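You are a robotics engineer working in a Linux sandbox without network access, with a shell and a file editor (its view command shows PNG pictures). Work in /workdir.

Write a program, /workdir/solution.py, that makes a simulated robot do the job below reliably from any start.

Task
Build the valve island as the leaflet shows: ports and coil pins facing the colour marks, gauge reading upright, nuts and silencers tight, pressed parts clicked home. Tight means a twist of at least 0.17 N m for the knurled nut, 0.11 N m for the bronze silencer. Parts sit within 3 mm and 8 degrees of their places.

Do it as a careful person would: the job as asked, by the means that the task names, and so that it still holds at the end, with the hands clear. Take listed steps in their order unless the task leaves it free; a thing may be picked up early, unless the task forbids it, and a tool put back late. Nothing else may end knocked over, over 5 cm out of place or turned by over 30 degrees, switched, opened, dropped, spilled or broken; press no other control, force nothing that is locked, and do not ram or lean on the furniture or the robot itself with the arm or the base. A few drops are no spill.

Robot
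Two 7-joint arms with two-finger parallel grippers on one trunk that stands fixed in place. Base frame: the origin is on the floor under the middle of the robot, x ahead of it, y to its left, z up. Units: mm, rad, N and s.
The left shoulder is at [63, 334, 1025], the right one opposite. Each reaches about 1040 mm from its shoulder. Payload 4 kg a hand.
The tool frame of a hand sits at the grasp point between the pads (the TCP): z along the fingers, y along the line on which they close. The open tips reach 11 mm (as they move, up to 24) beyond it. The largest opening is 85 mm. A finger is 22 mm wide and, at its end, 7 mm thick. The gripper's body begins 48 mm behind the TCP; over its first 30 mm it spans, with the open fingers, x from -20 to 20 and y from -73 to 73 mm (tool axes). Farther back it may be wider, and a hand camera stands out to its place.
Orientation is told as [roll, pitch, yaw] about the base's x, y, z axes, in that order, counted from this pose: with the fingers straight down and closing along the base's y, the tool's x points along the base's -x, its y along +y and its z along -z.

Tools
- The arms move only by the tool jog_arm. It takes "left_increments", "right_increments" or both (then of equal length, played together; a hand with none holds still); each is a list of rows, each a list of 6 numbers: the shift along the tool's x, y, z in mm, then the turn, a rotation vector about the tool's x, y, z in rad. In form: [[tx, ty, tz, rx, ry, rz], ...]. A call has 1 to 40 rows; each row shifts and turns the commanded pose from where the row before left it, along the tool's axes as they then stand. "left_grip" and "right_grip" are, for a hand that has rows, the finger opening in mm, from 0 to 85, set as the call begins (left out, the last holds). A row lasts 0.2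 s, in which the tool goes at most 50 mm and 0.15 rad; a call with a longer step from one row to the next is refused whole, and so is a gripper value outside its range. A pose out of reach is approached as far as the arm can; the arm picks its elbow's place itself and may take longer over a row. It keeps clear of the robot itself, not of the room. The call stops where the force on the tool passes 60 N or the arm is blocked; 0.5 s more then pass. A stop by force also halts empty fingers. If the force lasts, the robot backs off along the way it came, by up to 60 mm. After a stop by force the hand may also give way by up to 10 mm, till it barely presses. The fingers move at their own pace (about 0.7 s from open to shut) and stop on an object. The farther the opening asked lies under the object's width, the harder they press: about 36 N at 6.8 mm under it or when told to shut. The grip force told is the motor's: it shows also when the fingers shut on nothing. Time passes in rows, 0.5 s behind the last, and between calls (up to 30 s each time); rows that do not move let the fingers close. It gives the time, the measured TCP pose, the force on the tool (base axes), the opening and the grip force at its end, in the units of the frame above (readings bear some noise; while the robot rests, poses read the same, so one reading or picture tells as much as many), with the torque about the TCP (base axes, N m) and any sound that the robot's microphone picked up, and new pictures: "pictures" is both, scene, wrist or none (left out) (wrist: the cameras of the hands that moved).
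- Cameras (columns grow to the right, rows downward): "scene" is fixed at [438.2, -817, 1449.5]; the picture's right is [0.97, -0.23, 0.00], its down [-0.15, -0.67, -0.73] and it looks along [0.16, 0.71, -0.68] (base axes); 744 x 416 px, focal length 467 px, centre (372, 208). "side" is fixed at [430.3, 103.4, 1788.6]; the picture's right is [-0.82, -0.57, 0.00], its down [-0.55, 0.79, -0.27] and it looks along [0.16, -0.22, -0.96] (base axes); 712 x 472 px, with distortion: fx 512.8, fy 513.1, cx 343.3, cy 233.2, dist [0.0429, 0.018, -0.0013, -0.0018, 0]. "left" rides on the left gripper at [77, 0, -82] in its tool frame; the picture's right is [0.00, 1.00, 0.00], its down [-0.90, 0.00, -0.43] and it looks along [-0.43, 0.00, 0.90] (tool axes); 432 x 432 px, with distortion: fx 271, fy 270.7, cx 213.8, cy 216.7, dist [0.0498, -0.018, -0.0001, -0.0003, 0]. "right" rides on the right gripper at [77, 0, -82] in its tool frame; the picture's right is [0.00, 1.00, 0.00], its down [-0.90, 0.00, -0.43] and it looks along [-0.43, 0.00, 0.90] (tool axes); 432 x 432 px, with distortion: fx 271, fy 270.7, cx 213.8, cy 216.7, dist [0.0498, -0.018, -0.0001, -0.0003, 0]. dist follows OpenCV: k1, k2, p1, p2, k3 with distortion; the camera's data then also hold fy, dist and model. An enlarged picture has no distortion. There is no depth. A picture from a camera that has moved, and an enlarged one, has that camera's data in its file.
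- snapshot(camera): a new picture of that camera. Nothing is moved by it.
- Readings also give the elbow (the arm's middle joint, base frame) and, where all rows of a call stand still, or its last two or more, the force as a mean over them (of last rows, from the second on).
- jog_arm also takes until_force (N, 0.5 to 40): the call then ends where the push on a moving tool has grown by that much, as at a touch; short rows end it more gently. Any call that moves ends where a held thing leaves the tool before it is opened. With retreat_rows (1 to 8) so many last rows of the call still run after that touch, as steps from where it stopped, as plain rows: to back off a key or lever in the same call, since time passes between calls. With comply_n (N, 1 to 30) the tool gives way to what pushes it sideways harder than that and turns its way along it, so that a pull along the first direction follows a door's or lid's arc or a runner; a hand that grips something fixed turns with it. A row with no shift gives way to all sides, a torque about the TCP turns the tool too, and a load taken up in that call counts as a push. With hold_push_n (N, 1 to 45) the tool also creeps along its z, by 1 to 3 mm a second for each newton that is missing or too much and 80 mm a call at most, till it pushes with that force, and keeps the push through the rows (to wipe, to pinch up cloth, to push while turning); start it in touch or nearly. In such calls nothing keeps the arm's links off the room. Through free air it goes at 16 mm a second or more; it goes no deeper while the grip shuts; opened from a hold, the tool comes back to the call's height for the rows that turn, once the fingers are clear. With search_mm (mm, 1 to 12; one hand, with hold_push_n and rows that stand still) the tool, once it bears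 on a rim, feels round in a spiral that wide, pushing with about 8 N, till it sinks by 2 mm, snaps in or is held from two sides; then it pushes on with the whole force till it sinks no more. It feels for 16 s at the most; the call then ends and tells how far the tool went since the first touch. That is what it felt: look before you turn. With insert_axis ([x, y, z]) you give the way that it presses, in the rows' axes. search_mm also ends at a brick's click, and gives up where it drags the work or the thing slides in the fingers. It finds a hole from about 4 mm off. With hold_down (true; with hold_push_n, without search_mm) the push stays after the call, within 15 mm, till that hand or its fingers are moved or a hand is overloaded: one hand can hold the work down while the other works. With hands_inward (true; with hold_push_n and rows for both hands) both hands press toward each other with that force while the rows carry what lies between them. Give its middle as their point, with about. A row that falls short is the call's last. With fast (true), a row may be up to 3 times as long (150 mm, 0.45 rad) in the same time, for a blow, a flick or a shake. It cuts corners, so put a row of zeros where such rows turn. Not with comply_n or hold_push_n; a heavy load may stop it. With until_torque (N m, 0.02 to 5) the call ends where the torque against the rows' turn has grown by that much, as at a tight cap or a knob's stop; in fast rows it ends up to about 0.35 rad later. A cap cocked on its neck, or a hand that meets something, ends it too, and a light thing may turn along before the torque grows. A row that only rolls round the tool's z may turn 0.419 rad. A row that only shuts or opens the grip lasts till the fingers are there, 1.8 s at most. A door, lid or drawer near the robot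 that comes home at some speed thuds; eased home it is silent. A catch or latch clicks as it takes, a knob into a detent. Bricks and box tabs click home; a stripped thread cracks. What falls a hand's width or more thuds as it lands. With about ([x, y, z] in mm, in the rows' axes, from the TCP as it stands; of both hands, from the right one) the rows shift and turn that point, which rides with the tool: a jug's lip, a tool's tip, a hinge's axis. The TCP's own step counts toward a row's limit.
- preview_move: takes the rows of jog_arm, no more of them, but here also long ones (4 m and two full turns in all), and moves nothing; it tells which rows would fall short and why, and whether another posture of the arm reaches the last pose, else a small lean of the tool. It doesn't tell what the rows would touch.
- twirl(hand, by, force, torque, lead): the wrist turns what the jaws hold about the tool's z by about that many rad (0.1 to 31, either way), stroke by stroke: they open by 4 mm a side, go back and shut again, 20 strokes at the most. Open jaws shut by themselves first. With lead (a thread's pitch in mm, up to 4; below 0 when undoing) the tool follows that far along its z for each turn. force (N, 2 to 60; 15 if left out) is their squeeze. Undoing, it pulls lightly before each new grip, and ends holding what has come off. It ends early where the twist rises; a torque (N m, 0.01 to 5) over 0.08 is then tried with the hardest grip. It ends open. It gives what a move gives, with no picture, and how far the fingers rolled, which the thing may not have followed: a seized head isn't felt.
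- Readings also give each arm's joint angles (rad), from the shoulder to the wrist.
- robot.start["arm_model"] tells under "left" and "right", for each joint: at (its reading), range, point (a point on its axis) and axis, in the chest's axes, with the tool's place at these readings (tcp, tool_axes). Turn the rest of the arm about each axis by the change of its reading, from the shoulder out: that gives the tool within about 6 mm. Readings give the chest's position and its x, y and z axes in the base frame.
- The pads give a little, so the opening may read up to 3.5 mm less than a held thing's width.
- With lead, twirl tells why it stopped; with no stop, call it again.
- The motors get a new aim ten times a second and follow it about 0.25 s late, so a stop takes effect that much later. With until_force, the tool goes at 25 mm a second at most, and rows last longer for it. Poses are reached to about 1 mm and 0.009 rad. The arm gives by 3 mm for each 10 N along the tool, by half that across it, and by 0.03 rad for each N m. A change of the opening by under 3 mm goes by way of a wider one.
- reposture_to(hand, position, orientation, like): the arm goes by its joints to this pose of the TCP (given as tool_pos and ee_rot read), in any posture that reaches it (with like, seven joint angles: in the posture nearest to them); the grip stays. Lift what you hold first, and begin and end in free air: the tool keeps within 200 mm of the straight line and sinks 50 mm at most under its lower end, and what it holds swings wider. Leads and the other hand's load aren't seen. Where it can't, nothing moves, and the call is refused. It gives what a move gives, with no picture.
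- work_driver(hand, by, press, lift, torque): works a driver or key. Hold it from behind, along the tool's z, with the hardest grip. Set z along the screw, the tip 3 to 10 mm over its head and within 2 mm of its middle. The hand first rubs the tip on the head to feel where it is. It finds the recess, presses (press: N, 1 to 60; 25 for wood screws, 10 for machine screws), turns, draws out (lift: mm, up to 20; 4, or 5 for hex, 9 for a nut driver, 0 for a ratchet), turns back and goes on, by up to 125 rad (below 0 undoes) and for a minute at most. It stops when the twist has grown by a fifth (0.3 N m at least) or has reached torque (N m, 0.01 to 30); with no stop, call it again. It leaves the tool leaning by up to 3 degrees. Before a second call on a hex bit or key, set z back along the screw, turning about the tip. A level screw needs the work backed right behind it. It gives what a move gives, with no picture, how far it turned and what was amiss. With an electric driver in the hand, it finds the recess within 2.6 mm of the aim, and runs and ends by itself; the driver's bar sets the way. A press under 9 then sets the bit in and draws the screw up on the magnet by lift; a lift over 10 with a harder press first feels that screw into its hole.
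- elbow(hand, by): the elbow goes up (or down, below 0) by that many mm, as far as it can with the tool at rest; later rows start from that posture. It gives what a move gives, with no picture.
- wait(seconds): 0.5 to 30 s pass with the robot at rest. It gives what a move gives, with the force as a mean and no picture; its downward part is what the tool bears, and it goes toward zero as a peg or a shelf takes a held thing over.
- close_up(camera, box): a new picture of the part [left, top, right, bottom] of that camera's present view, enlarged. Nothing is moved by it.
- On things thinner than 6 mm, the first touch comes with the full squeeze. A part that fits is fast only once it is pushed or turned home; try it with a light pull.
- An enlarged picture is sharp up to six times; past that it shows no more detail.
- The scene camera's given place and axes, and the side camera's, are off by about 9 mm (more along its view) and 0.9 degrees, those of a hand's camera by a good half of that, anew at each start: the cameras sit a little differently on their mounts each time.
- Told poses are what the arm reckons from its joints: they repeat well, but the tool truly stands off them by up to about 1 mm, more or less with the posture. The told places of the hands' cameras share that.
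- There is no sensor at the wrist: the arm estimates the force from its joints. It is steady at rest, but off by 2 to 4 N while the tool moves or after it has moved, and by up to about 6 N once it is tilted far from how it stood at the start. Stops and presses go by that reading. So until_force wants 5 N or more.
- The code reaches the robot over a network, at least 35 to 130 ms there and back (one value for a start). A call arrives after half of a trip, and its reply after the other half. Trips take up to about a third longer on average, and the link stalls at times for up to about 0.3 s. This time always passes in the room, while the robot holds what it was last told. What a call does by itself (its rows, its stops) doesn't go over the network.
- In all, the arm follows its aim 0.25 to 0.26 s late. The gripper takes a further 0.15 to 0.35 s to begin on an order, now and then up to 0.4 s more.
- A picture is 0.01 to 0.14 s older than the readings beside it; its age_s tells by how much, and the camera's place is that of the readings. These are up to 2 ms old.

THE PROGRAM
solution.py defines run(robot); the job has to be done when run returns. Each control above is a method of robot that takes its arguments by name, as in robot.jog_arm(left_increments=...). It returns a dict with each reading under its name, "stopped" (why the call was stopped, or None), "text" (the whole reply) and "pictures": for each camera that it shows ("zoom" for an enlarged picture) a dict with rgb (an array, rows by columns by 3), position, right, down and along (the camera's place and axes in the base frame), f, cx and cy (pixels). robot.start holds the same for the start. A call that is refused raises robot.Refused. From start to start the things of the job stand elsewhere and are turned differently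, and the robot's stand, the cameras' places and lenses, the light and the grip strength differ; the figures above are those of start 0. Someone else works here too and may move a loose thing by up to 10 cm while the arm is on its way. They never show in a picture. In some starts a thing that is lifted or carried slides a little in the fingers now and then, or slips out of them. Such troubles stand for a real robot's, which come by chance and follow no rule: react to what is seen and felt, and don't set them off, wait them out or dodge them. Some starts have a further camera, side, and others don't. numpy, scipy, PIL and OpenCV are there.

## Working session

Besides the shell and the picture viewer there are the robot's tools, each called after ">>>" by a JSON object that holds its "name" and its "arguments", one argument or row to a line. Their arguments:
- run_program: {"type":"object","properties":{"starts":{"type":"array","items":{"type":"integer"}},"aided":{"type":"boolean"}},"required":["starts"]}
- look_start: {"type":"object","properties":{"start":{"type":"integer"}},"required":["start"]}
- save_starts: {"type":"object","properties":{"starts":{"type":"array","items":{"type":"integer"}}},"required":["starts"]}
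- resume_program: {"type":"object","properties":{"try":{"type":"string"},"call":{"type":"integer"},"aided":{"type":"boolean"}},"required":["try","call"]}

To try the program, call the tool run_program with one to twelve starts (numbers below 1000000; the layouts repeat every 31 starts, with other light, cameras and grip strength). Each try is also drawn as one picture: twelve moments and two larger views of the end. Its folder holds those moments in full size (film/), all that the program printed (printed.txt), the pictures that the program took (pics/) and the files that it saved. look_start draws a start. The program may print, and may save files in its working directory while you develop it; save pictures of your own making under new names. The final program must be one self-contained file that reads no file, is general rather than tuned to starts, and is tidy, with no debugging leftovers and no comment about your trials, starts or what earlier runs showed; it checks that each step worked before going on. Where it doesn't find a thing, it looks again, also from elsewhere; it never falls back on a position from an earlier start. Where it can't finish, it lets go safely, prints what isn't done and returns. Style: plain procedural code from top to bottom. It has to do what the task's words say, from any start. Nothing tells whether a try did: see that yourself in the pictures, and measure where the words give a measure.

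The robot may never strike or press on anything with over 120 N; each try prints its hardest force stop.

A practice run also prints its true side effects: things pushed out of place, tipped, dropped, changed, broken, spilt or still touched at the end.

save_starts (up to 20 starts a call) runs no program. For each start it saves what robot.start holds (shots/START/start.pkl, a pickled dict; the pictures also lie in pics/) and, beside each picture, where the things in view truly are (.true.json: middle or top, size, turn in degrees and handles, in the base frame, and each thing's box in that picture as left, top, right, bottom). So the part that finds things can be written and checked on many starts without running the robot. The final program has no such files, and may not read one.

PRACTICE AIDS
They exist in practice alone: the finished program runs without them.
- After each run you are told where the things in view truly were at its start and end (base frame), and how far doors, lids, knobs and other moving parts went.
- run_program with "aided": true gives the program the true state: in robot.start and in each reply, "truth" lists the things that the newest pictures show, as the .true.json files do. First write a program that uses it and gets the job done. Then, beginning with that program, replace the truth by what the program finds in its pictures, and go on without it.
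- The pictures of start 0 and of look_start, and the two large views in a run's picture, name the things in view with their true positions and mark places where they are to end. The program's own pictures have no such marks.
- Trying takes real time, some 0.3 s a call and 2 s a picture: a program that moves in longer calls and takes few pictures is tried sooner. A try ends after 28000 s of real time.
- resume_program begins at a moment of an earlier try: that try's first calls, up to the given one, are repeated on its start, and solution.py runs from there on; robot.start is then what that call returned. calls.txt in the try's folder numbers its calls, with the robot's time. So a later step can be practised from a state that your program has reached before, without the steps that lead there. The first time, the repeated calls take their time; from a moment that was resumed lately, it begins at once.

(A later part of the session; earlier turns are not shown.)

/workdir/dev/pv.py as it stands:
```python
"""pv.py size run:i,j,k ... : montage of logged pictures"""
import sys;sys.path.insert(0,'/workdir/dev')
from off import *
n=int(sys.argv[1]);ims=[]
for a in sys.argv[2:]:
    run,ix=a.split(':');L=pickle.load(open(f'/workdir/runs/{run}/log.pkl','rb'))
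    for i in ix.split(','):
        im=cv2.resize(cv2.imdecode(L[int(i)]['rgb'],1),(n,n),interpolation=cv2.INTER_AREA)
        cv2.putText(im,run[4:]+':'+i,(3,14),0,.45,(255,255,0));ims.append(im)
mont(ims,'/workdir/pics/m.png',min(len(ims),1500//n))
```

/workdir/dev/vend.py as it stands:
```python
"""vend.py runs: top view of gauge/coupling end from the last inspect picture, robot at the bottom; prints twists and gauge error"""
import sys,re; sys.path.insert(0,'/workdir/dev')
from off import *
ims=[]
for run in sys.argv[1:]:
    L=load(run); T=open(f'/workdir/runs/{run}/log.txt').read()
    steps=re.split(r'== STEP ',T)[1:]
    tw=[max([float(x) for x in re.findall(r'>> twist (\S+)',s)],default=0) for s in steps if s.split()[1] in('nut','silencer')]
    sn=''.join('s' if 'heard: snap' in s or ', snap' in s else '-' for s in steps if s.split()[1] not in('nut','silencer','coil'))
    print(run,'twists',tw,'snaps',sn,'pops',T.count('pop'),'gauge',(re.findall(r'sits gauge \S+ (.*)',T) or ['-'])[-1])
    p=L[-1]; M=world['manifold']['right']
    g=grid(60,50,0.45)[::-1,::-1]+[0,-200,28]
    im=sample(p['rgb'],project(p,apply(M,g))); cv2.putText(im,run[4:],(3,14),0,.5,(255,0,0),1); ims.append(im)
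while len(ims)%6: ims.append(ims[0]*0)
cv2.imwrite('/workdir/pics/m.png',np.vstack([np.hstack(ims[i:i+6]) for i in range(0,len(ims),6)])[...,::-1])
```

>>> {"name": "run_program", "arguments": {
  "starts": [311,312,315,317,319,324,326,327,328,329,330,331]
}}

```text
start 311: the program ran to its end; ended at 1041 s after 602 calls; force stops 0; side effects: none; picture: runs/058_start311/film.png
truly, at the start (base frame, mm): solenoid coil middle [612.0, 37.0, 755.0], turned -98.0 degrees; solenoid coil middle [659.0, -50.0, 755.0], turned -115.0 degrees; solenoid coil middle [645.0, -239.0, 755.0], turned 14.0 degrees; solenoid coil middle [634.0, 170.0, 755.0], turned 115.0 degrees; red valve middle [654.0, 239.0, 775.0], turned -42.0 degrees; knurled nut middle [683.0, -152.0, 747.0], turned 47.0 degrees; yellow valve middle [835.0, 236.0, 775.0], turned -69.0 degrees; knurled nut middle [558.0, -21.0, 747.0], turned -153.0 degrees; green valve middle [759.0, 365.0, 775.0], turned 33.0 degrees; knurled nut middle [681.0, 64.0, 747.0], turned -117.0 degrees; blue valve middle [539.0, 131.0, 775.0], turned 18.0 degrees; knurled nut middle [572.0, -266.0, 747.0], turned 166.0 degrees; blanking plate middle [616.0, -123.0, 748.0], turned -150.0 degrees; bronze silencer middle [654.0, -307.0, 762.0], turned 94.0 degrees; bronze silencer middle [622.0, -433.0, 762.0], turned -142.0 degrees; air coupling middle [733.0, -300.0, 766.0], turned -55.0 degrees
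truly, at the end (base frame, mm): solenoid coil middle [769.0, 28.0, 819.0], turned -90.0 degrees; solenoid coil middle [770.0, 82.0, 819.0], turned -90.0 degrees; solenoid coil middle [769.0, -26.0, 819.0], turned -91.0 degrees; solenoid coil middle [770.0, -80.0, 819.0], turned -91.0 degrees; red valve middle [764.0, 82.0, 811.0], turned -90.0 degrees; knurled nut middle [776.0, -26.0, 842.0], turned 10.0 degrees; yellow valve middle [764.0, 28.0, 811.0], turned -90.0 degrees; knurled nut middle [776.0, 82.0, 842.0], turned -107.0 degrees; green valve middle [764.0, -26.0, 811.0], turned -90.0 degrees; knurled nut middle [776.0, 28.0, 842.0], turned -94.0 degrees; blue valve middle [764.0, -80.0, 811.0], turned -90.0 degrees; knurled nut middle [776.0, -80.0, 842.0], turned 89.0 degrees; blanking plate middle [768.0, -134.0, 784.0], turned 90.0 degrees; bronze silencer middle [794.0, -188.0, 790.0], turned 95.0 degrees; bronze silencer middle [742.0, -188.0, 790.0], turned -122.0 degrees; air coupling middle [738.0, -246.0, 790.0], turned -105.0 degrees
The valve island is built.
t 1041 real 1480 cpu 163 ['8coilx2']

start 312: the program ran to its end; ended at 1130 s after 606 calls; force stops 0; side effects: none; picture: runs/058_start312/film.png
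truly, at the start (base frame, mm): solenoid coil middle [628.0, 328.0, 755.0], turned -66.0 degrees; solenoid coil middle [471.0, 124.0, 755.0], turned 134.0 degrees; solenoid coil middle [570.0, -61.0, 755.0], turned 44.0 degrees; solenoid coil middle [564.0, 137.0, 755.0], turned -151.0 degrees; red valve middle [490.0, 209.0, 775.0], turned 179.0 degrees; knurled nut middle [451.0, -157.0, 747.0], turned 88.0 degrees; yellow valve middle [672.0, 469.0, 775.0], turned 88.0 degrees; knurled nut middle [568.0, -126.0, 747.0], turned 70.0 degrees; green valve middle [719.0, 280.0, 775.0], turned -22.0 degrees; knurled nut middle [581.0, -435.0, 747.0], turned -49.0 degrees; blue valve middle [531.0, 39.0, 775.0], turned -118.0 degrees; knurled nut middle [734.0, -85.0, 747.0], turned -8.0 degrees; blanking plate middle [546.0, -325.0, 748.0], turned 43.0 degrees; bronze silencer middle [544.0, -127.0, 762.0], turned 175.0 degrees; bronze silencer middle [585.0, -247.0, 762.0], turned 57.0 degrees; air coupling middle [484.0, -430.0, 766.0], turned 57.0 degrees
truly, at the end (base frame, mm): solenoid coil middle [670.0, 182.0, 819.0], turned -91.0 degrees; solenoid coil middle [670.0, 128.0, 819.0], turned -91.0 degrees; solenoid coil middle [670.0, 74.0, 819.0], turned -91.0 degrees; solenoid coil middle [670.0, 20.0, 819.0], turned -91.0 degrees; red valve middle [664.0, 182.0, 811.0], turned -90.0 degrees; knurled nut middle [676.0, 182.0, 842.0], turned 130.0 degrees; yellow valve middle [664.0, 128.0, 811.0], turned -90.0 degrees; knurled nut middle [676.0, 74.0, 842.0], turned 100.0 degrees; green valve middle [664.0, 74.0, 811.0], turned -90.0 degrees; knurled nut middle [676.0, 128.0, 842.0], turned -23.0 degrees; blue valve middle [664.0, 20.0, 811.0], turned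 -90.0 degrees; knurled nut middle [676.0, 20.0, 842.0], turned 77.0 degrees; blanking plate middle [668.0, -34.0, 784.0], turned -90.0 degrees; bronze silencer middle [642.0, -88.0, 790.0], turned -175.0 degrees; bronze silencer middle [694.0, -88.0, 790.0], turned 67.0 degrees; air coupling middle [639.0, -145.0, 790.0], turned 67.0 degrees
The valve island is built.
t 1130 real 1594 cpu 228 ['5coilx2', '#309 stopped in row 37 (right hand): the held thing lef', '10nutx2', '12nutx2']

start 315: the program ran to its end; ended at 1640 s after 900 calls; force stops 0; side effects: none; picture: runs/058_start315/film.png
truly, at the start (base frame, mm): solenoid coil middle [566.0, 29.0, 755.0], turned 86.0 degrees; solenoid coil middle [747.0, 216.0, 755.0], turned 129.0 degrees; solenoid coil middle [598.0, 273.0, 755.0], turned 16.0 degrees; solenoid coil middle [624.0, 78.0, 755.0], turned 169.0 degrees; red valve middle [666.0, 384.0, 775.0], turned -27.0 degrees; knurled nut middle [641.0, -107.0, 747.0], turned 65.0 degrees; yellow valve middle [534.0, 423.0, 775.0], turned -88.0 degrees; knurled nut middle [553.0, -192.0, 747.0], turned 174.0 degrees; green valve middle [534.0, 237.0, 775.0], turned 157.0 degrees; knurled nut middle [538.0, -86.0, 747.0], turned 141.0 degrees; blue valve middle [634.0, 198.0, 775.0], turned -158.0 degrees; knurled nut middle [894.0, -287.0, 747.0], turned -116.0 degrees; blanking plate middle [521.0, -284.0, 748.0], turned 3.0 degrees; bronze silencer middle [624.0, -313.0, 762.0], turned 98.0 degrees; bronze silencer middle [785.0, -86.0, 762.0], turned -173.0 degrees; air coupling middle [617.0, -243.0, 766.0], turned 24.0 degrees
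truly, at the end (base frame, mm): solenoid coil middle [719.0, 133.0, 819.0], turned -90.0 degrees; solenoid coil middle [719.0, 78.0, 819.0], turned -90.0 degrees; solenoid coil middle [720.0, 23.0, 819.0], turned -91.0 degrees; solenoid coil middle [719.0, -30.0, 819.0], turned -91.0 degrees; red valve middle [714.0, 132.0, 811.0], turned -90.0 degrees; knurled nut middle [726.0, 78.0, 842.0], turned 49.0 degrees; yellow valve middle [714.0, 78.0, 811.0], turned -90.0 degrees; knurled nut middle [726.0, 132.0, 842.0], turned -151.0 degrees; green valve middle [714.0, 24.0, 811.0], turned -90.0 degrees; knurled nut middle [726.0, -30.0, 842.0], turned 99.0 degrees; blue valve middle [714.0, -30.0, 811.0], turned -90.0 degrees; knurled nut middle [726.0, 24.0, 842.0], turned -109.0 degrees; blanking plate middle [718.0, -84.0, 784.0], turned -91.0 degrees; bronze silencer middle [744.0, -138.0, 790.0], turned 98.0 degrees; bronze silencer middle [692.0, -138.0, 790.0], turned -103.0 degrees; air coupling middle [689.0, -195.0, 791.0], turned 14.0 degrees
The valve island is built.
t 1640 real 2298 cpu 373 ['#163 stopped in row 18 (left hand): the held thing left', '5coilx2', '#199 stopped in row 8 (left hand): the held thing left ', '6coilx4', '7coilx2', '8coilx6', '#389 stopped in row 7 (left hand): the held thing left ', '9nutx2', '12nutx2', '14silencerx2', '15gaugex2']

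start 317: the program ran to its end; ended at 1043 s after 608 calls; force stops 0; side effects: none; picture: runs/058_start317/film.png
truly, at the start (base frame, mm): solenoid coil middle [505.0, -105.0, 755.0], turned 141.0 degrees; solenoid coil middle [605.0, 73.0, 755.0], turned -90.0 degrees; solenoid coil middle [513.0, -202.0, 755.0], turned -173.0 degrees; solenoid coil middle [572.0, 220.0, 755.0], turned 34.0 degrees; red valve middle [630.0, 338.0, 775.0], turned 26.0 degrees; knurled nut middle [535.0, 54.0, 747.0], turned -163.0 degrees; yellow valve middle [622.0, 154.0, 775.0], turned 72.0 degrees; knurled nut middle [613.0, -295.0, 747.0], turned 100.0 degrees; green valve middle [750.0, 260.0, 775.0], turned -16.0 degrees; knurled nut middle [631.0, -89.0, 747.0], turned 140.0 degrees; blue valve middle [589.0, 1.0, 775.0], turned -98.0 degrees; knurled nut middle [621.0, -192.0, 747.0], turned 98.0 degrees; blanking plate middle [537.0, -519.0, 748.0], turned 32.0 degrees; bronze silencer middle [593.0, -148.0, 762.0], turned -53.0 degrees; bronze silencer middle [749.0, -530.0, 762.0], turned -158.0 degrees; air coupling middle [910.0, -274.0, 766.0], turned -84.0 degrees
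truly, at the end (base frame, mm): solenoid coil middle [719.0, 82.0, 819.0], turned -91.0 degrees; solenoid coil middle [720.0, 28.0, 819.0], turned -91.0 degrees; solenoid coil middle [720.0, -26.0, 819.0], turned -91.0 degrees; solenoid coil middle [719.0, -80.0, 819.0], turned -90.0 degrees; red valve middle [714.0, 82.0, 811.0], turned -90.0 degrees; knurled nut middle [726.0, 82.0, 842.0], turned -111.0 degrees; yellow valve middle [714.0, 28.0, 811.0], turned -90.0 degrees; knurled nut middle [726.0, -80.0, 842.0], turned 107.0 degrees; green valve middle [714.0, -26.0, 811.0], turned -90.0 degrees; knurled nut middle [726.0, 28.0, 842.0], turned 162.0 degrees; blue valve middle [714.0, -80.0, 811.0], turned -90.0 degrees; knurled nut middle [726.0, -26.0, 842.0], turned 90.0 degrees; blanking plate middle [718.0, -134.0, 784.0], turned 90.0 degrees; bronze silencer middle [744.0, -188.0, 790.0], turned -64.0 degrees; bronze silencer middle [692.0, -188.0, 790.0], turned -98.0 degrees; air coupling middle [689.0, -245.0, 791.0], turned -65.0 degrees
The valve island is built.
t 1043 real 1536 cpu 186 ['12nutx2']

start 319: the program ran to its end; ended at 1093 s after 572 calls; force stops 0; side effects: none; picture: runs/058_start319/film.png
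truly, at the start (base frame, mm): solenoid coil middle [487.0, 54.0, 755.0], turned -73.0 degrees; solenoid coil middle [436.0, 307.0, 755.0], turned 13.0 degrees; solenoid coil middle [515.0, -128.0, 755.0], turned 73.0 degrees; solenoid coil middle [400.0, 95.0, 755.0], turned 71.0 degrees; red valve middle [708.0, 407.0, 775.0], turned 45.0 degrees; knurled nut middle [471.0, 230.0, 747.0], turned -174.0 degrees; yellow valve middle [674.0, 282.0, 775.0], turned 11.0 degrees; knurled nut middle [476.0, -336.0, 747.0], turned 122.0 degrees; green valve middle [543.0, 270.0, 775.0], turned -46.0 degrees; knurled nut middle [688.0, -178.0, 747.0], turned -171.0 degrees; blue valve middle [523.0, 161.0, 775.0], turned -20.0 degrees; knurled nut middle [486.0, 1.0, 747.0], turned 156.0 degrees; blanking plate middle [415.0, -79.0, 748.0], turned -108.0 degrees; bronze silencer middle [541.0, -432.0, 762.0], turned 32.0 degrees; bronze silencer middle [488.0, -81.0, 762.0], turned -13.0 degrees; air coupling middle [543.0, -194.0, 766.0], turned -141.0 degrees
truly, at the end (base frame, mm): solenoid coil middle [620.0, 132.0, 819.0], turned -90.0 degrees; solenoid coil middle [619.0, -31.0, 819.0], turned -90.0 degrees; solenoid coil middle [619.0, 24.0, 819.0], turned -91.0 degrees; solenoid coil middle [619.0, 78.0, 819.0], turned -91.0 degrees; red valve middle [614.0, 132.0, 811.0], turned -90.0 degrees; knurled nut middle [626.0, 78.0, 842.0], turned -155.0 degrees; yellow valve middle [614.0, 78.0, 811.0], turned -90.0 degrees; knurled nut middle [626.0, 24.0, 842.0], turned 117.0 degrees; green valve middle [614.0, 24.0, 811.0], turned -90.0 degrees; knurled nut middle [626.0, -30.0, 842.0], turned 167.0 degrees; blue valve middle [614.0, -30.0, 811.0], turned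 -90.0 degrees; knurled nut middle [626.0, 132.0, 842.0], turned -168.0 degrees; blanking plate middle [618.0, -84.0, 784.0], turned 89.0 degrees; bronze silencer middle [644.0, -138.0, 790.0], turned 72.0 degrees; bronze silencer middle [592.0, -138.0, 790.0], turned -2.0 degrees; air coupling middle [589.0, -195.0, 790.0], turned -100.0 degrees
The valve island is built.
t 1093 real 1547 cpu 197 ['12nutx2']

start 324: the program ran to its end; ended at 1153 s after 639 calls; force stops 0; side effects: none; picture: runs/058_start324/film.png
truly, at the start (base frame, mm): solenoid coil middle [628.0, 56.0, 755.0], turned 78.0 degrees; solenoid coil middle [532.0, -360.0, 755.0], turned 0.0 degrees; solenoid coil middle [584.0, -296.0, 755.0], turned 180.0 degrees; solenoid coil middle [499.0, 58.0, 755.0], turned -166.0 degrees; red valve middle [603.0, 131.0, 775.0], turned 75.0 degrees; knurled nut middle [544.0, -309.0, 747.0], turned 4.0 degrees; yellow valve middle [596.0, 248.0, 775.0], turned -67.0 degrees; knurled nut middle [556.0, -545.0, 747.0], turned 149.0 degrees; green valve middle [772.0, 324.0, 775.0], turned 131.0 degrees; knurled nut middle [582.0, -48.0, 747.0], turned -95.0 degrees; blue valve middle [807.0, 163.0, 775.0], turned -77.0 degrees; knurled nut middle [554.0, -446.0, 747.0], turned 80.0 degrees; blanking plate middle [638.0, -394.0, 748.0], turned -58.0 degrees; bronze silencer middle [640.0, -203.0, 762.0], turned -24.0 degrees; bronze silencer middle [609.0, -553.0, 762.0], turned -93.0 degrees; air coupling middle [890.0, -380.0, 751.0], turned -85.0 degrees
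truly, at the end (base frame, mm): solenoid coil middle [719.0, -130.0, 819.0], turned -91.0 degrees; solenoid coil middle [719.0, -22.0, 819.0], turned -91.0 degrees; solenoid coil middle [719.0, -77.0, 819.0], turned -91.0 degrees; solenoid coil middle [720.0, 33.0, 819.0], turned -91.0 degrees; red valve middle [714.0, 32.0, 811.0], turned -90.0 degrees; knurled nut middle [726.0, -22.0, 842.0], turned -5.0 degrees; yellow valve middle [714.0, -22.0, 811.0], turned -90.0 degrees; knurled nut middle [726.0, -130.0, 842.0], turned 149.0 degrees; green valve middle [714.0, -76.0, 811.0], turned -90.0 degrees; knurled nut middle [726.0, 32.0, 842.0], turned -62.0 degrees; blue valve middle [714.0, -130.0, 811.0], turned -90.0 degrees; knurled nut middle [726.0, -76.0, 842.0], turned 72.0 degrees; blanking plate middle [718.0, -184.0, 784.0], turned -91.0 degrees; bronze silencer middle [692.0, -238.0, 790.0], turned 6.0 degrees; bronze silencer middle [744.0, -238.0, 790.0], turned -53.0 degrees; air coupling middle [689.0, -296.0, 790.0], turned -3.0 degrees
The valve island is built.
t 1153 real 1570 cpu 223 ['2green valvex2', '8coilx2']

start 326: the program ran to its end; ended at 1342 s after 734 calls; force stops 0; side effects: none; picture: runs/058_start326/film.png
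truly, at the start (base frame, mm): solenoid coil middle [614.0, 298.0, 755.0], turned 147.0 degrees; solenoid coil middle [490.0, 248.0, 755.0], turned -54.0 degrees; solenoid coil middle [568.0, -86.0, 755.0], turned 135.0 degrees; solenoid coil middle [553.0, 215.0, 755.0], turned 176.0 degrees; red valve middle [685.0, 493.0, 775.0], turned 164.0 degrees; knurled nut middle [531.0, -287.0, 747.0], turned -154.0 degrees; yellow valve middle [624.0, 369.0, 775.0], turned -125.0 degrees; knurled nut middle [557.0, 2.0, 747.0], turned -62.0 degrees; green valve middle [489.0, 437.0, 775.0], turned -46.0 degrees; knurled nut middle [528.0, -407.0, 747.0], turned -4.0 degrees; blue valve middle [719.0, 297.0, 775.0], turned 132.0 degrees; knurled nut middle [670.0, -431.0, 747.0], turned -163.0 degrees; blanking plate middle [480.0, -341.0, 748.0], turned -103.0 degrees; bronze silencer middle [622.0, -221.0, 750.0], turned 180.0 degrees; bronze silencer middle [505.0, -28.0, 762.0], turned -92.0 degrees; air coupling middle [501.0, -221.0, 766.0], turned 54.0 degrees
truly, at the end (base frame, mm): solenoid coil middle [670.0, 128.0, 819.0], turned -90.0 degrees; solenoid coil middle [670.0, 75.0, 819.0], turned -91.0 degrees; solenoid coil middle [670.0, 20.0, 819.0], turned -90.0 degrees; solenoid coil middle [669.0, 183.0, 819.0], turned -90.0 degrees; red valve middle [664.0, 182.0, 811.0], turned -90.0 degrees; knurled nut middle [676.0, 20.0, 842.0], turned -171.0 degrees; yellow valve middle [664.0, 128.0, 811.0], turned -90.0 degrees; knurled nut middle [676.0, 182.0, 842.0], turned -30.0 degrees; green valve middle [664.0, 74.0, 811.0], turned -90.0 degrees; knurled nut middle [676.0, 128.0, 842.0], turned 8.0 degrees; blue valve middle [664.0, 20.0, 811.0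], turned -90.0 degrees; knurled nut middle [676.0, 74.0, 842.0], turned -148.0 degrees; blanking plate middle [668.0, -34.0, 784.0], turned -90.0 degrees; bronze silencer middle [642.0, -88.0, 790.0], turned 130.0 degrees; bronze silencer middle [694.0, -88.0, 790.0], turned -112.0 degrees; air coupling middle [638.0, -146.0, 790.0], turned 42.0 degrees
The valve island is built.
t 1342 real 1724 cpu 233 ['14silencerx2']

start 327: the program ran to its end; ended at 1016 s after 557 calls; force stops 0; side effects: none; picture: runs/058_start327/film.png
truly, at the start (base frame, mm): solenoid coil middle [460.0, 29.0, 755.0], turned 131.0 degrees; solenoid coil middle [569.0, 451.0, 755.0], turned 131.0 degrees; solenoid coil middle [648.0, 195.0, 755.0], turned 136.0 degrees; solenoid coil middle [471.0, -66.0, 755.0], turned -2.0 degrees; red valve middle [741.0, 323.0, 775.0], turned -34.0 degrees; knurled nut middle [548.0, -166.0, 747.0], turned -2.0 degrees; yellow valve middle [506.0, 228.0, 775.0], turned 147.0 degrees; knurled nut middle [430.0, -203.0, 747.0], turned 90.0 degrees; green valve middle [420.0, 326.0, 775.0], turned -155.0 degrees; knurled nut middle [400.0, 32.0, 747.0], turned -127.0 degrees; blue valve middle [427.0, 193.0, 775.0], turned -13.0 degrees; knurled nut middle [794.0, -291.0, 747.0], turned -128.0 degrees; blanking plate middle [506.0, -272.0, 748.0], turned 179.0 degrees; bronze silencer middle [520.0, -462.0, 762.0], turned -53.0 degrees; bronze silencer middle [622.0, -244.0, 762.0], turned 71.0 degrees; air coupling middle [478.0, -355.0, 766.0], turned -41.0 degrees
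truly, at the end (base frame, mm): solenoid coil middle [620.0, 132.0, 819.0], turned -90.0 degrees; solenoid coil middle [619.0, 24.0, 819.0], turned -90.0 degrees; solenoid coil middle [620.0, -30.0, 819.0], turned -90.0 degrees; solenoid coil middle [620.0, 78.0, 819.0], turned -91.0 degrees; red valve middle [614.0, 132.0, 811.0], turned -90.0 degrees; knurled nut middle [626.0, 24.0, 842.0], turned 37.0 degrees; yellow valve middle [614.0, 78.0, 811.0], turned -90.0 degrees; knurled nut middle [626.0, 78.0, 842.0], turned 71.0 degrees; green valve middle [614.0, 24.0, 811.0], turned -90.0 degrees; knurled nut middle [626.0, 132.0, 842.0], turned -85.0 degrees; blue valve middle [614.0, -30.0, 811.0], turned -90.0 degrees; knurled nut middle [626.0, -30.0, 842.0], turned -98.0 degrees; blanking plate middle [618.0, -84.0, 784.0], turned 90.0 degrees; bronze silencer middle [644.0, -138.0, 790.0], turned -13.0 degrees; bronze silencer middle [592.0, -138.0, 790.0], turned 61.0 degrees; air coupling middle [589.0, -195.0, 790.0], turned -42.0 degrees
The valve island is built.
t 1016 real 1412 cpu 175 []

start 328: the program ran to its end; ended at 1073 s after 569 calls; force stops 0; side effects: none; picture: runs/058_start328/film.png
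truly, at the start (base frame, mm): solenoid coil middle [667.0, 383.0, 755.0], turned 76.0 degrees; solenoid coil middle [505.0, -89.0, 755.0], turned 56.0 degrees; solenoid coil middle [554.0, 131.0, 755.0], turned 1.0 degrees; solenoid coil middle [439.0, 124.0, 755.0], turned 51.0 degrees; red valve middle [447.0, 343.0, 775.0], turned 178.0 degrees; knurled nut middle [537.0, -20.0, 747.0], turned -26.0 degrees; yellow valve middle [526.0, 324.0, 775.0], turned -171.0 degrees; knurled nut middle [550.0, -349.0, 747.0], turned -113.0 degrees; green valve middle [698.0, 317.0, 775.0], turned 173.0 degrees; knurled nut middle [517.0, -275.0, 747.0], turned -44.0 degrees; blue valve middle [622.0, 245.0, 775.0], turned -155.0 degrees; knurled nut middle [510.0, 38.0, 747.0], turned 25.0 degrees; blanking plate middle [564.0, -160.0, 748.0], turned -20.0 degrees; bronze silencer middle [621.0, -275.0, 762.0], turned 163.0 degrees; bronze silencer middle [464.0, -217.0, 762.0], turned 149.0 degrees; air coupling middle [767.0, -280.0, 766.0], turned 94.0 degrees
truly, at the end (base frame, mm): solenoid coil middle [670.0, -31.0, 819.0], turned -91.0 degrees; solenoid coil middle [669.0, 24.0, 819.0], turned -91.0 degrees; solenoid coil middle [670.0, 132.0, 819.0], turned -90.0 degrees; solenoid coil middle [670.0, 78.0, 819.0], turned -90.0 degrees; red valve middle [664.0, 132.0, 811.0], turned -90.0 degrees; knurled nut middle [676.0, 78.0, 842.0], turned 9.0 degrees; yellow valve middle [664.0, 78.0, 811.0], turned -90.0 degrees; knurled nut middle [676.0, 24.0, 842.0], turned -127.0 degrees; green valve middle [664.0, 24.0, 811.0], turned -90.0 degrees; knurled nut middle [676.0, -30.0, 842.0], turned -72.0 degrees; blue valve middle [664.0, -30.0, 811.0], turned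 -90.0 degrees; knurled nut middle [676.0, 132.0, 842.0], turned 48.0 degrees; blanking plate middle [668.0, -84.0, 784.0], turned -90.0 degrees; bronze silencer middle [642.0, -138.0, 790.0], turned 153.0 degrees; bronze silencer middle [694.0, -138.0, 790.0], turned 149.0 degrees; air coupling middle [639.0, -195.0, 791.0], turned 124.0 degrees
The valve island is built.
t 1072 real 1631 cpu 221 ['9nutx2']

start 329: the program ran to its end; ended at 1140 s after 633 calls; force stops 0; side effects: none; picture: runs/058_start329/film.png
truly, at the start (base frame, mm): solenoid coil middle [720.0, 236.0, 755.0], turned -176.0 degrees; solenoid coil middle [540.0, -88.0, 755.0], turned 123.0 degrees; solenoid coil middle [658.0, 173.0, 755.0], turned -9.0 degrees; solenoid coil middle [494.0, 170.0, 755.0], turned -91.0 degrees; red valve middle [582.0, 212.0, 775.0], turned -141.0 degrees; knurled nut middle [463.0, -328.0, 747.0], turned -7.0 degrees; yellow valve middle [768.0, 313.0, 775.0], turned 72.0 degrees; knurled nut middle [467.0, -108.0, 747.0], turned -141.0 degrees; green valve middle [663.0, 368.0, 775.0], turned -14.0 degrees; knurled nut middle [581.0, -294.0, 747.0], turned -139.0 degrees; blue valve middle [584.0, 118.0, 775.0], turned 40.0 degrees; knurled nut middle [675.0, -505.0, 747.0], turned -29.0 degrees; blanking plate middle [587.0, -535.0, 748.0], turned -16.0 degrees; bronze silencer middle [485.0, -431.0, 762.0], turned -66.0 degrees; bronze silencer middle [568.0, -369.0, 750.0], turned -92.0 degrees; air coupling middle [527.0, -229.0, 766.0], turned 32.0 degrees
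truly, at the end (base frame, mm): solenoid coil middle [669.0, 28.0, 819.0], turned -91.0 degrees; solenoid coil middle [669.0, -26.0, 819.0], turned -91.0 degrees; solenoid coil middle [670.0, -80.0, 819.0], turned -90.0 degrees; solenoid coil middle [670.0, 82.0, 819.0], turned -90.0 degrees; red valve middle [664.0, 82.0, 811.0], turned -90.0 degrees; knurled nut middle [676.0, -80.0, 842.0], turned -23.0 degrees; yellow valve middle [664.0, 28.0, 811.0], turned -90.0 degrees; knurled nut middle [676.0, 82.0, 842.0], turned -106.0 degrees; green valve middle [664.0, -26.0, 811.0], turned -90.0 degrees; knurled nut middle [676.0, -26.0, 842.0], turned -146.0 degrees; blue valve middle [664.0, -80.0, 811.0], turned -90.0 degrees; knurled nut middle [676.0, 28.0, 842.0], turned -18.0 degrees; blanking plate middle [668.0, -134.0, 784.0], turned -90.0 degrees; bronze silencer middle [694.0, -188.0, 790.0], turned -45.0 degrees; bronze silencer middle [642.0, -188.0, 790.0], turned -140.0 degrees; air coupling middle [639.0, -246.0, 790.0], turned 13.0 degrees
The valve island is built.
t 1140 real 1625 cpu 218 ['8coilx2', '15gaugex2']

start 330: the program ran to its end; ended at 1052 s after 553 calls; force stops 0; side effects: none; picture: runs/058_start330/film.png
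truly, at the start (base frame, mm): solenoid coil middle [425.0, 72.0, 755.0], turned 125.0 degrees; solenoid coil middle [397.0, 215.0, 755.0], turned -107.0 degrees; solenoid coil middle [431.0, -187.0, 755.0], turned 177.0 degrees; solenoid coil middle [537.0, -177.0, 755.0], turned 115.0 degrees; red valve middle [437.0, 343.0, 775.0], turned -153.0 degrees; knurled nut middle [419.0, -118.0, 747.0], turned -84.0 degrees; yellow valve middle [651.0, 390.0, 775.0], turned -113.0 degrees; knurled nut middle [480.0, -275.0, 747.0], turned 94.0 degrees; green valve middle [516.0, 7.0, 775.0], turned 172.0 degrees; knurled nut middle [462.0, -377.0, 747.0], turned 109.0 degrees; blue valve middle [514.0, 180.0, 775.0], turned 22.0 degrees; knurled nut middle [525.0, -398.0, 747.0], turned -16.0 degrees; blanking plate middle [509.0, -91.0, 748.0], turned 148.0 degrees; bronze silencer middle [426.0, -72.0, 762.0], turned -70.0 degrees; bronze silencer middle [414.0, -390.0, 762.0], turned -48.0 degrees; air coupling middle [427.0, -314.0, 766.0], turned -75.0 degrees
truly, at the end (base frame, mm): solenoid coil middle [619.0, 132.0, 819.0], turned -90.0 degrees; solenoid coil middle [620.0, 78.0, 819.0], turned -90.0 degrees; solenoid coil middle [619.0, 24.0, 819.0], turned -91.0 degrees; solenoid coil middle [619.0, -29.0, 819.0], turned -90.0 degrees; red valve middle [614.0, 132.0, 811.0], turned -90.0 degrees; knurled nut middle [626.0, 132.0, 842.0], turned -45.0 degrees; yellow valve middle [614.0, 78.0, 811.0], turned -90.0 degrees; knurled nut middle [626.0, 24.0, 842.0], turned 81.0 degrees; green valve middle [614.0, 24.0, 811.0], turned -89.0 degrees; knurled nut middle [626.0, -30.0, 842.0], turned 136.0 degrees; blue valve middle [614.0, -30.0, 811.0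], turned -90.0 degrees; knurled nut middle [626.0, 78.0, 842.0], turned -9.0 degrees; blanking plate middle [618.0, -84.0, 784.0], turned 90.0 degrees; bronze silencer middle [592.0, -138.0, 790.0], turned -70.0 degrees; bronze silencer middle [644.0, -138.0, 790.0], turned -29.0 degrees; air coupling middle [588.0, -195.0, 790.0], turned -85.0 degrees
The valve island is built.
t 1052 real 1464 cpu 191 []

start 331: the program ran to its end; ended at 1102 s after 587 calls; force stops 0; side effects: none; picture: runs/058_start331/film.png
truly, at the start (base frame, mm): solenoid coil middle [575.0, 279.0, 755.0], turned -124.0 degrees; solenoid coil middle [557.0, 156.0, 755.0], turned -69.0 degrees; solenoid coil middle [463.0, -71.0, 755.0], turned -5.0 degrees; solenoid coil middle [584.0, -15.0, 755.0], turned 138.0 degrees; red valve middle [449.0, 44.0, 775.0], turned 151.0 degrees; knurled nut middle [566.0, 210.0, 747.0], turned 22.0 degrees; yellow valve middle [742.0, 451.0, 775.0], turned -14.0 degrees; knurled nut middle [477.0, -288.0, 747.0], turned -56.0 degrees; green valve middle [558.0, 496.0, 775.0], turned 37.0 degrees; knurled nut middle [783.0, -233.0, 747.0], turned 136.0 degrees; blue valve middle [458.0, 304.0, 775.0], turned -20.0 degrees; knurled nut middle [505.0, -220.0, 747.0], turned 57.0 degrees; blanking plate middle [635.0, -417.0, 748.0], turned 153.0 degrees; bronze silencer middle [558.0, 68.0, 762.0], turned 28.0 degrees; bronze silencer middle [550.0, -131.0, 750.0], turned 176.0 degrees; air coupling middle [861.0, -360.0, 766.0], turned 102.0 degrees
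truly, at the end (base frame, mm): solenoid coil middle [669.0, 182.0, 819.0], turned -90.0 degrees; solenoid coil middle [670.0, 74.0, 819.0], turned -90.0 degrees; solenoid coil middle [670.0, 20.0, 819.0], turned -91.0 degrees; solenoid coil middle [670.0, 128.0, 819.0], turned -90.0 degrees; red valve middle [664.0, 182.0, 811.0], turned -90.0 degrees; knurled nut middle [676.0, 182.0, 842.0], turned 40.0 degrees; yellow valve middle [664.0, 128.0, 811.0], turned -90.0 degrees; knurled nut middle [676.0, 74.0, 842.0], turned -65.0 degrees; green valve middle [664.0, 74.0, 811.0], turned -90.0 degrees; knurled nut middle [676.0, 20.0, 842.0], turned 172.0 degrees; blue valve middle [664.0, 20.0, 811.0], turned -90.0 degrees; knurled nut middle [676.0, 128.0, 842.0], turned 91.0 degrees; blanking plate middle [668.0, -34.0, 784.0], turned 90.0 degrees; bronze silencer middle [694.0, -88.0, 790.0], turned 18.0 degrees; bronze silencer middle [642.0, -88.0, 790.0], turned -71.0 degrees; air coupling middle [638.0, -146.0, 790.0], turned 152.0 degrees
The valve island is built.
t 1102 real 1600 cpu 212 ['11nutx2']
```

```bash
cd /workdir; python3 dev/vend.py $(cd runs; ls -d 058_*) | cut -c1-140; awk '/== STEP 6/,/== STEP 9/' runs/058_start315/log.txt | grep -E "STEP|LEG|left the|way up|nudge T|nudge F|sits" | cut -c1-130; echo 326; grep "STEP" runs/058_start326/log.txt | cut -c1-50 | tail -9;  awk '/== STEP 9/,/== STEP 13/' runs/058_start326/log.txt | grep -E "STEP|>> twist|roll_down/set" | cut -c1-40 | tr '\n' ';'
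```

```text
058_start311 twists [0.37, 0.5, 0.38, 0.3, 0.6, 0.58] snaps sssssss pops 0 gauge [-0.22 -0.33  0.84] [-0.64 -0.19 -1.  ]
058_start312 twists [0.41, 0.38, 0.47, 0.45, 0.63, 0.2] snaps sssssss pops 0 gauge [ 0.34 -0.29  1.09] [-0.77 -0.42  1.  ]
058_start315 twists [0.32, 0.39, 0.21, 0.21, 0.35, 0.55] snaps sssssss pops 0 gauge [-0.01 -0.19  1.03] [-0.79 -0.71 -1.  ]
058_start317 twists [0.41, 0.31, 0.3, 0.32, 0.39, 0.35] snaps sssssss pops 0 gauge [-0.13 -0.34  1.04] [-0.52 -0.28 -2.  ]
058_start319 twists [0.44, 0.41, 0.32, 0.33, 0.44, 0.28] snaps sssssss pops 0 gauge [-0.05  0.13  1.05] [-0.46 -0.39 -1.  ]
058_start324 twists [0.31, 0.55, 0.21, 0.19, 0.23, 0.34] snaps sssssss pops 0 gauge [ 0.39 -0.12  1.29] [-0.85 -0.38  1.  ]
058_start326 twists [0.26, 0.29, 0.24, 0.43, 0.31, 0.38] snaps sssssss pops 0 gauge [ 0.01 -0.37  1.52] [-1.11 -0.59  2.  ]
058_start327 twists [0.21, 0.47, 0.41, 0.41, 0.33, 0.51] snaps sssssss pops 0 gauge [ 0.01 -0.23  1.04] [-0.68 -0.24  1.  ]
058_start328 twists [0.21, 0.26, 0.34, 0.24, 0.38, 0.58] snaps sssssss pops 0 gauge [-0.12 -0.27  1.24] [-0.82 -0.46 -2.  ]
058_start329 twists [0.34, 0.23, 0.31, 0.23, 0.38, 0.49] snaps sssssss pops 0 gauge [ 0.03 -0.33  1.35] [-0.74 -0.7   3.  ]
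058_start330 twists [0.52, 0.44, 0.38, 0.47, 0.63, 0.72] snaps sssssss pops 0 gauge [ 0.36 -0.18  1.08] [-0.71 -0.74  1.  ]
058_start331 twists [0.52, 0.53, 0.24, 0.67, 0.84, 0.41] snaps sssssss pops 0 gauge [ 0.18 -0.24  0.84] [-0.57 -0.36 -2.  ]
== STEP 6 coil call 189 t 325.5 real 511 parts 17
>> LEG coil left c3.1 w22 o36/36 -74/-20>-180/-20  [596.63 280.44 740.1 ] tilt0 score0.56
>> way up 0.19
  #199 lead_in/carry/move {'left': 30} t 345.5 [601.7, 235.9, 818.8] -95/-16 F [0.7, -1.7, 0.7] M -0.26 w 0.0 20.6 q [-0.1  1.1 -1
>> LEG coil left c21.7 w38 o52/52 134/-40>-90/50 STAGE [584.68 148.96 750.8 ] tilt90 score0.28
>> way up -0.0
>> LEG coil left c9.7 w22 o36/36 -141/-0>-60/0 STAGE [742.31 213.08 740.1 ] tilt0 score0.61
>> way up 0.08
>> LEG coil left c0.2 w22 o36/36 -60/20>0/20  [556.98  -0.9  740.1 ] tilt0 score0.62
>> way up 0.04
>> sits coil 0.83 [-0.38 -0.22  1.42] [-0.31  0.24  0.22]
== STEP 7 coil call 245 t 441.9 real 709 parts 17
>> LEG coil left c18.9 w38 o52/52 -143/-40>-0/50 STAGE [562.39 304.15 750.8 ] tilt90 score0.54
>> way up 0.11
>> LEG coil left c0.5 w22 o36/36 -90/20>0/20  [556.94  -1.64 740.1 ] tilt0 score0.54
>> way up 0.02
>> sits coil 0.83 [-0.21 -0.39  1.4 ] [-0.1   0.42 -0.07]
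== STEP 8 coil call 278 t 511.2 real 838 parts 17
>> LEG coil left c20.0 w38 o52/52 -46/50>-150/-40 STAGE [584.48 149.06 750.8 ] tilt90 score0.24
>> way up -0.01
>> LEG coil left c20.7 w38 o52/52 134/-40>-90/50 STAGE [584.61 149.11 750.8 ] tilt90 score0.24
>> way up 0.01
>> LEG coil right c23.6 w30 o44/44 44/40>-90/-50 STAGE [563.43 170.67 750.8 ] tilt90 score0.25
>> way up 0.01
>> LEG coil left c18.6 w38 o52/52 163/-40>-120/50 STAGE [570.55 208.2  750.8 ] tilt90 score0.47
>> way up -0.1
>> LEG coil left c26.7 w38 o52/52 -17/-30>-0/60 STAGE [541.66 218.17 750.8 ] tilt90 score0.34
>> way up 0.12
>> LEG coil left c1.3 w22 o36/36 -90/20>0/20  [556.72  -1.57 740.1 ] tilt0 score0.52
>> way up 0.03
>> sits coil 0.81 [-0.88  0.04  1.29] [-0.19  0.4  -0.09]
== STEP 9 nut call 379 t 776.2 real 1292 parts 17
326
== STEP 8 coil call 208 t 367.2 real 597 parts 17
== STEP 9 nut call 227 t 400.9 real 652 parts 17
== STEP 10 nut call 319 t 560.7 real 875 parts 17
== STEP 11 nut call 406 t 711.6 real 1060 parts 17
== STEP 12 nut call 447 t 798.7 real 1194 parts 17
== STEP 13 silencer call 502 t 892.1 real 1299 par
== STEP 14 silencer call 539 t 960.4 real 1382 par
== STEP 15 gauge call 674 t 1250.6 real 1646 parts
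== STEP 16 coupling call 693 t 1282.2 real 1675 pa
== STEP 9 nut call 227 t 400.9 real 652 ;  #252 screw_home/roll_down/set_fingers ;  #270 screw_home/roll_down/set_fingers ;  #289 screw_home/roll_down/set_fingers ;>> twist 0.19;>> twist 0.15;>> twist 0.1;>> twist 0.26;== STEP 10 nut call 319 t 560.7 real 875;  #347 screw_home/roll_down/set_fingers ;  #366 screw_home/roll_down/set_fingers ;>> twist 0.16;>> twist 0.16;>> twist 0.18;>> twist 0.17;>> twist 0.13;>> twist 0.29;== STEP 11 nut call 406 t 711.6 real 106;  #431 screw_home/roll_down/set_fingers ;>> twist 0.24;== STEP 12 nut call 447 t 798.7 real 119;  #471 screw_home/roll_down/set_fingers ;  #490 screw_home/roll_down/set_fingers ;>> twist 0.43;== STEP 13 silencer call 502 t 892.1 rea;
```

```bash
cd /workdir && awk '/== STEP 14/,/== STEP 15/' runs/058_start326/log.txt | grep -E ">> (LEG|in hand|manif|above|touch|search|twist|sits|confirm|climb)|roll_down/set|pick_up/set|start_thread" | sed -E 's/ q \[[^]]*\] el [0-9]+//' | cut -c1-150; awk '/== STEP 8/,/== STEP 9/' runs/058_start315/log.txt | grep -E ">> (LEG|in hand|confirm)|close_up|pick_up/set" | sed -E 's/ q \[[^]]*\] el [0-9]+//' | cut -c1-140 | head -32
```

```text
>> LEG silencer right c16.8 w20 o25/34 3/39>170/-50  [ 642.66 -220.95  750.6 ] tilt90 score0.48
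>> confirm silencer 0.61 0.69 [0.03 0.26 0.  ]
  #548 fetch/pick_up/set_fingers {'right': 1, 'right_grip': 0.0} t 982.6 [606.6, -217.0, 770.7] 3/39 F [-1.4, 0.3, 4.0] M 0.0 w 17.9 23.4  
>> in hand silencer 0.71 [ 3.08  0.29 -0.39] [ 0.02 -0.01  0.02]
>> manifold 0.65 0.75 [-0.29 -0.58  0.03]
>> above [ 0.06  0.02 12.65 -0.    0.   -0.  ]
>> touch [ 0.91  0.53  8.62 -0.   -0.   -0.  ]
>> search [-1.46 -1.06  6.15  0.   -0.02 -0.05]
  #554 fit_load/start_thread {'right': 6} t 1013.6 [627.9, -76.0, 811.3] 128/-51 F [-0.8, 0.4, 10.0] M 0.08 w 17.9 23.6  
  #555 fit_load/start_thread/ease_off {'right': 2} t 1014.6 [627.8, -75.8, 811.3] 128/-51 F [-0.6, 1.3, 6.9] M 0.09 w 17.9 23.7  
  #556 start_thread/let_go/set_fingers {'right': 1, 'right_grip': 33.0} t 1016.1 [627.6, -75.9, 811.3] 128/-51 F [-1.2, 1.3, 2.5] M 0.01 w 32.6 0.0  
  #557 start_thread/let_go/move {'right': 2} t 1017.1 [627.2, -76.7, 838.4] 128/-50 F [0.1, 1.1, 2.3] M -0.08 w 32.6 0.1  
  #571 screw_home/roll_down/set_fingers {'right': 1, 'right_grip': 33.0} t 1055.4 [638.2, -91.6, 812.7] 40/16 F [-0.9, 0.4, 1.0] M -0.17 w 33.3 0.0  
  #577 screw_home/roll_down/set_fingers {'right': 1, 'right_grip': 33.0} t 1067.4 [638.5, -91.0, 818.6] 40/16 F [-0.5, 0.2, 2.3] M 0.03 w 32.6 0.0  
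  #584 screw_home/roll_down/set_fingers {'right': 1, 'right_grip': 33.0} t 1080.7 [637.4, -90.6, 818.3] 40/16 F [-0.2, 0.2, 2.0] M 0.01 w 32.6 0.1  
  #592 screw_home/roll_down/set_fingers {'right': 1, 'right_grip': 33.0} t 1095.0 [638.0, -90.2, 818.1] 40/16 F [0.1, 0.1, 1.3] M 0.01 w 32.6 0.1  
  #603 screw_home/roll_down/set_fingers {'right': 1, 'right_grip': 33.0} t 1116.1 [638.5, -90.9, 818.7] 40/16 F [0.3, 0.9, 1.5] M -0.02 w 32.6 0.0  
  #613 screw_home/roll_down/set_fingers {'right': 1, 'right_grip': 33.0} t 1140.6 [637.7, -90.6, 818.5] 40/16 F [-0.2, 0.8, 2.2] M -0.01 w 32.6 0.0  
>> sits silencer 0.21 [-4.56  2.27 -0.03] [0.16 0.11 0.  ]
>> LEG silencer right c18.4 w20 o25/34 158/39>-160/-50  [542.89 -17.06 750.6 ] tilt90 score0.43
>> confirm silencer 0.55 0.69 [ 0.54 -0.66  0.  ]
  #641 fetch/pick_up/set_fingers {'right': 1, 'right_grip': 0.0} t 1193.1 [575.1, -37.7, 769.9] 157/39 F [0.6, -0.1, -1.7] M 0.14 w 17.9 23.9  
>> in hand silencer 0.73 [ 0.06 -0.26  0.58] [-0.09 -0.01  0.02]
>> manifold 0.61 0.78 [ 0.16 -0.37 -0.01]
>> above [ 0.85  0.01 13.52  0.   -0.    0.  ]
>> touch [-0.65  0.16  5.7   0.01 -0.01  0.01]
  #650 fit_load/start_thread {'right': 6} t 1207.1 [622.1, -80.7, 810.6] 161/-50 F [-4.2, -1.0, 3.9] M 0.05 w 17.9 23.9  
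  #651 start_thread/let_go/set_fingers {'right': 1, 'right_grip': 33.0} t 1208.2 [623.1, -80.5, 810.8] 161/-50 F [-1.4, 0.5, 3.7] M 0.01 w 32.6 0.1  
  #652 start_thread/let_go/move {'right': 2} t 1209.2 [622.9, -80.9, 841.0] 160/-50 F [-0.2, 1.8, 2.3] M -0.29 w 32.6 0.0  
  #660 screw_home/roll_down/set_fingers {'right': 1, 'right_grip': 33.0} t 1236.1 [639.4, -90.3, 818.5] 40/16 F [-1.3, 0.1, 0.3] M -0.04 w 32.6 0.0  
>> climb 19.8 20.8
>> twist 0.38
>> sits silencer 0.69 [-0.34  0.5   0.02] [ 0.01 -0.06 -0.  ]
  #281 fetch/look_at close_up pic80
  #282 fetch close_up pic81
>> LEG coil left c20.0 w38 o52/52 -46/50>-150/-40 STAGE [584.48 149.06 750.8 ] tilt90 score0.24
  #285 fetch/pick_up/confirm close_up pic82
>> confirm coil 0.34 1.0 [-1.13 -3.57 -0.  ]
  #288 fetch/look_at close_up pic83
  #289 fetch close_up pic84
  #291 search_bench/survey_views close_up pic85
  #293 search_bench/survey_views close_up pic86
  #295 search_bench/survey_views close_up pic87
  #297 search_bench/survey_views close_up pic88
  #300 fetch/look_at close_up pic89
  #301 fetch close_up pic90
>> LEG coil left c20.7 w38 o52/52 134/-40>-90/50 STAGE [584.61 149.11 750.8 ] tilt90 score0.24
  #304 fetch/pick_up/confirm close_up pic91
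>> confirm coil 0.25 1.0 [ 0.79 -4.18 -0.  ]
  #307 fetch/look_at close_up pic92
  #308 fetch close_up pic93
  #310 search_bench/survey_views close_up pic94
  #312 search_bench/survey_views close_up pic95
  #314 search_bench/survey_views close_up pic96
  #316 search_bench/survey_views close_up pic97
  #319 fetch/look_at close_up pic98
  #320 fetch close_up pic99
>> LEG coil right c23.6 w30 o44/44 44/40>-90/-50 STAGE [563.43 170.67 750.8 ] tilt90 score0.25
  #325 fetch/pick_up/confirm close_up pic100
>> confirm coil 0.36 1.0 [-0.94  1.86  0.  ]
  #327 fetch/pick_up/set_fingers {'right': 1, 'right_grip': 0.0} t 675.1 [560.7, 148.1, 768.3] 45/40 F [2.8, 1.6, -0.4] M -0.1 w 30.0 25.0  
  #329 put_down close_up pic101
>> in hand coil 0.68 [-2.17 -1.11 -4.68] [ -0.17 -12.36   0.17]
  #338 fetch/look_at close_up pic102
  #339 fetch close_up pic103
```

```bash
cd /workdir && grep -E "#5(4[0-9]|5[0-9]|6[0-9]|7[0-3]) " runs/058_start326/log.txt | grep -v preview | sed -E 's/ q \[[^]]*\] el [0-9]+//' | cut -c1-330 | tail -27; a=$(grep -E "#550 " runs/058_start326/log.txt | grep -o "pic[0-9]*" | cut -c4-); python3 dev/pv.py 380 058_start315:81,82,99,100,101 058_start326:$a,$((a+1)),$((a-1))
```

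```text
  #546 fetch/pick_up/confirm close_up pic93
  #547 fetch/pick_up/feel_way {'right': 7, 'until_force': 10} t 981.2 [606.6, -216.9, 770.6] 3/39 F [-1.0, 0.9, 4.0] M -0.03 w 25.6 0.1  
  #548 fetch/pick_up/set_fingers {'right': 1, 'right_grip': 0.0} t 982.6 [606.6, -217.0, 770.7] 3/39 F [-1.4, 0.3, 4.0] M 0.0 w 17.9 23.4  
  #549 lead_in/carry/move {'right': 35} t 990.3 [640.4, -88.0, 831.0] 170/-50 F [-0.8, 2.2, 3.5] M -0.2 w 17.9 24.3  
  #550 fit_load/lead_in close_up pic94
  #551 fit_load/lead_in/move {'right': 3} t 993.3 [623.8, -84.7, 817.6] 170/-50 F [-0.2, 1.0, 3.0] M -0.06 w 17.9 23.3  
  #552 fit_load/lead_in/feel_way {'right': 7, 'until_force': 6} t 994.7 [624.5, -84.2, 813.5] 170/-50 F [-1.1, 0.5, 4.5] M -0.01 w 17.9 23.8 STOP ["stopped in row 4 (right hand): the force on the tool changed by as much as was asked; the commanded pose now lies on the row's line, as far along as the tool go"]
  #553 fit_load/lead_in {'right': 3, 'hold_push_n': 8, 'search_mm': 3, 'insert_axis': [0.8, 0.0, 0.6]} t 1011.8 [621.8, -85.1, 810.8] 167/-51 F [0.8, 3.4, 10.6] M 0.04 w 17.9 23.5  ['the right tool went since the first touch: [-2.5, -0.6, -2.4]']
  #554 fit_load/start_thread {'right': 6} t 1013.6 [627.9, -76.0, 811.3] 128/-51 F [-0.8, 0.4, 10.0] M 0.08 w 17.9 23.6  
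  #555 fit_load/start_thread/ease_off {'right': 2} t 1014.6 [627.8, -75.8, 811.3] 128/-51 F [-0.6, 1.3, 6.9] M 0.09 w 17.9 23.7  
  #556 start_thread/let_go/set_fingers {'right': 1, 'right_grip': 33.0} t 1016.1 [627.6, -75.9, 811.3] 128/-51 F [-1.2, 1.3, 2.5] M 0.01 w 32.6 0.0  
  #557 start_thread/let_go/move {'right': 2} t 1017.1 [627.2, -76.7, 838.4] 128/-50 F [0.1, 1.1, 2.3] M -0.08 w 32.6 0.1  
  #558 park/travel/move {'right': 25} t 1022.7 [449.8, -399.9, 999.1] 0/5 F [1.0, 1.2, 0.0] M -0.09 w 32.6 0.1  
  #559 park/unwind/reposture {'position': [450.0, -400.0, 1000.0], 'orientation': [0.0, 0.1, 3.1], 'like': [-1.1, 0.6, -1.5, 1.8, 0.7, 1.3, -0.5]} t 1026.8 [450.0, -400.3, 999.2] 0/5 F [-0.8, 0.4, 0.8] M -0.04 w 32.6 0.1  
  #561 screw_home/travel/move {'right': 10, 'right_grip': 33.0} t 1030.2 [640.0, -90.7, 855.4] 40/16 F [-0.2, 0.6, 1.3] M -0.02 w 32.6 0.0  
  #562 fit_load/screw_home/move {'right': 3} t 1031.4 [638.0, -91.2, 820.0] 40/16 F [0.0, -0.3, 5.1] M 0.03 w 32.6 0.0  
  #563 screw_home/roll_down/move {'right': 2} t 1032.3 [637.8, -90.3, 819.8] 40/16 F [-0.5, -1.3, 7.1] M 0.03 w 33.3 0.0  
  #564 screw_home/roll_down/move {'right': 2} t 1033.3 [638.0, -90.3, 819.5] 40/16 F [-1.0, -1.2, 8.4] M 0.05 w 33.6 1.3  
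  #565 screw_home/roll_down/move {'right': 2} t 1034.2 [637.8, -89.9, 819.3] 40/16 F [-2.4, -0.5, 9.6] M 0.03 w 33.9 1.1  
  #566 screw_home/roll_down/move {'right': 2} t 1035.2 [637.7, -89.6, 819.1] 40/16 F [-2.1, -0.3, 10.9] M 0.02 w 33.9 1.7  
  #567 screw_home/roll_down/move {'right': 2} t 1036.2 [638.1, -89.9, 819.2] 40/16 F [-2.2, -0.5, 12.1] M 0.03 w 33.9 1.4  
  #568 fit_load/screw_home/roll_down {'right': 36, 'right_grip': 21.0} t 1044.3 [638.1, -91.7, 812.4] 40/16 F [-0.6, 0.3, 1.4] M -0.09 w 21.1 0.1  
  #569 fit_load/screw_home/roll_down {'right': 36, 'right_grip': 21.0} t 1052.1 [637.9, -91.8, 812.0] 40/16 F [0.5, -0.5, 1.1] M 0.05 w 21.1 0.0  
  #570 fit_load/screw_home/roll_down {'right': 8, 'right_grip': 21.0} t 1054.2 [638.0, -91.8, 812.9] 40/16 F [-1.1, -0.2, 1.5] M -0.14 w 21.1 0.1  
  #571 screw_home/roll_down/set_fingers {'right': 1, 'right_grip': 33.0} t 1055.4 [638.2, -91.6, 812.7] 40/16 F [-0.9, 0.4, 1.0] M -0.17 w 33.3 0.0  
  #572 screw_home/tighten_once/move {'right': 8} t 1057.6 [639.9, -90.8, 804.0] 76/16 F [-0.2, 0.4, 0.9] M -0.08 w 33.3 0.1  
  #573 screw_home/tighten_once/set_fingers {'right': 1, 'right_grip': 0.0} t 1058.7 [639.9, -90.9, 804.1] 76/16 F [-0.2, 0.5, 0.6] M -0.05 w 0.0 18.3  
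```

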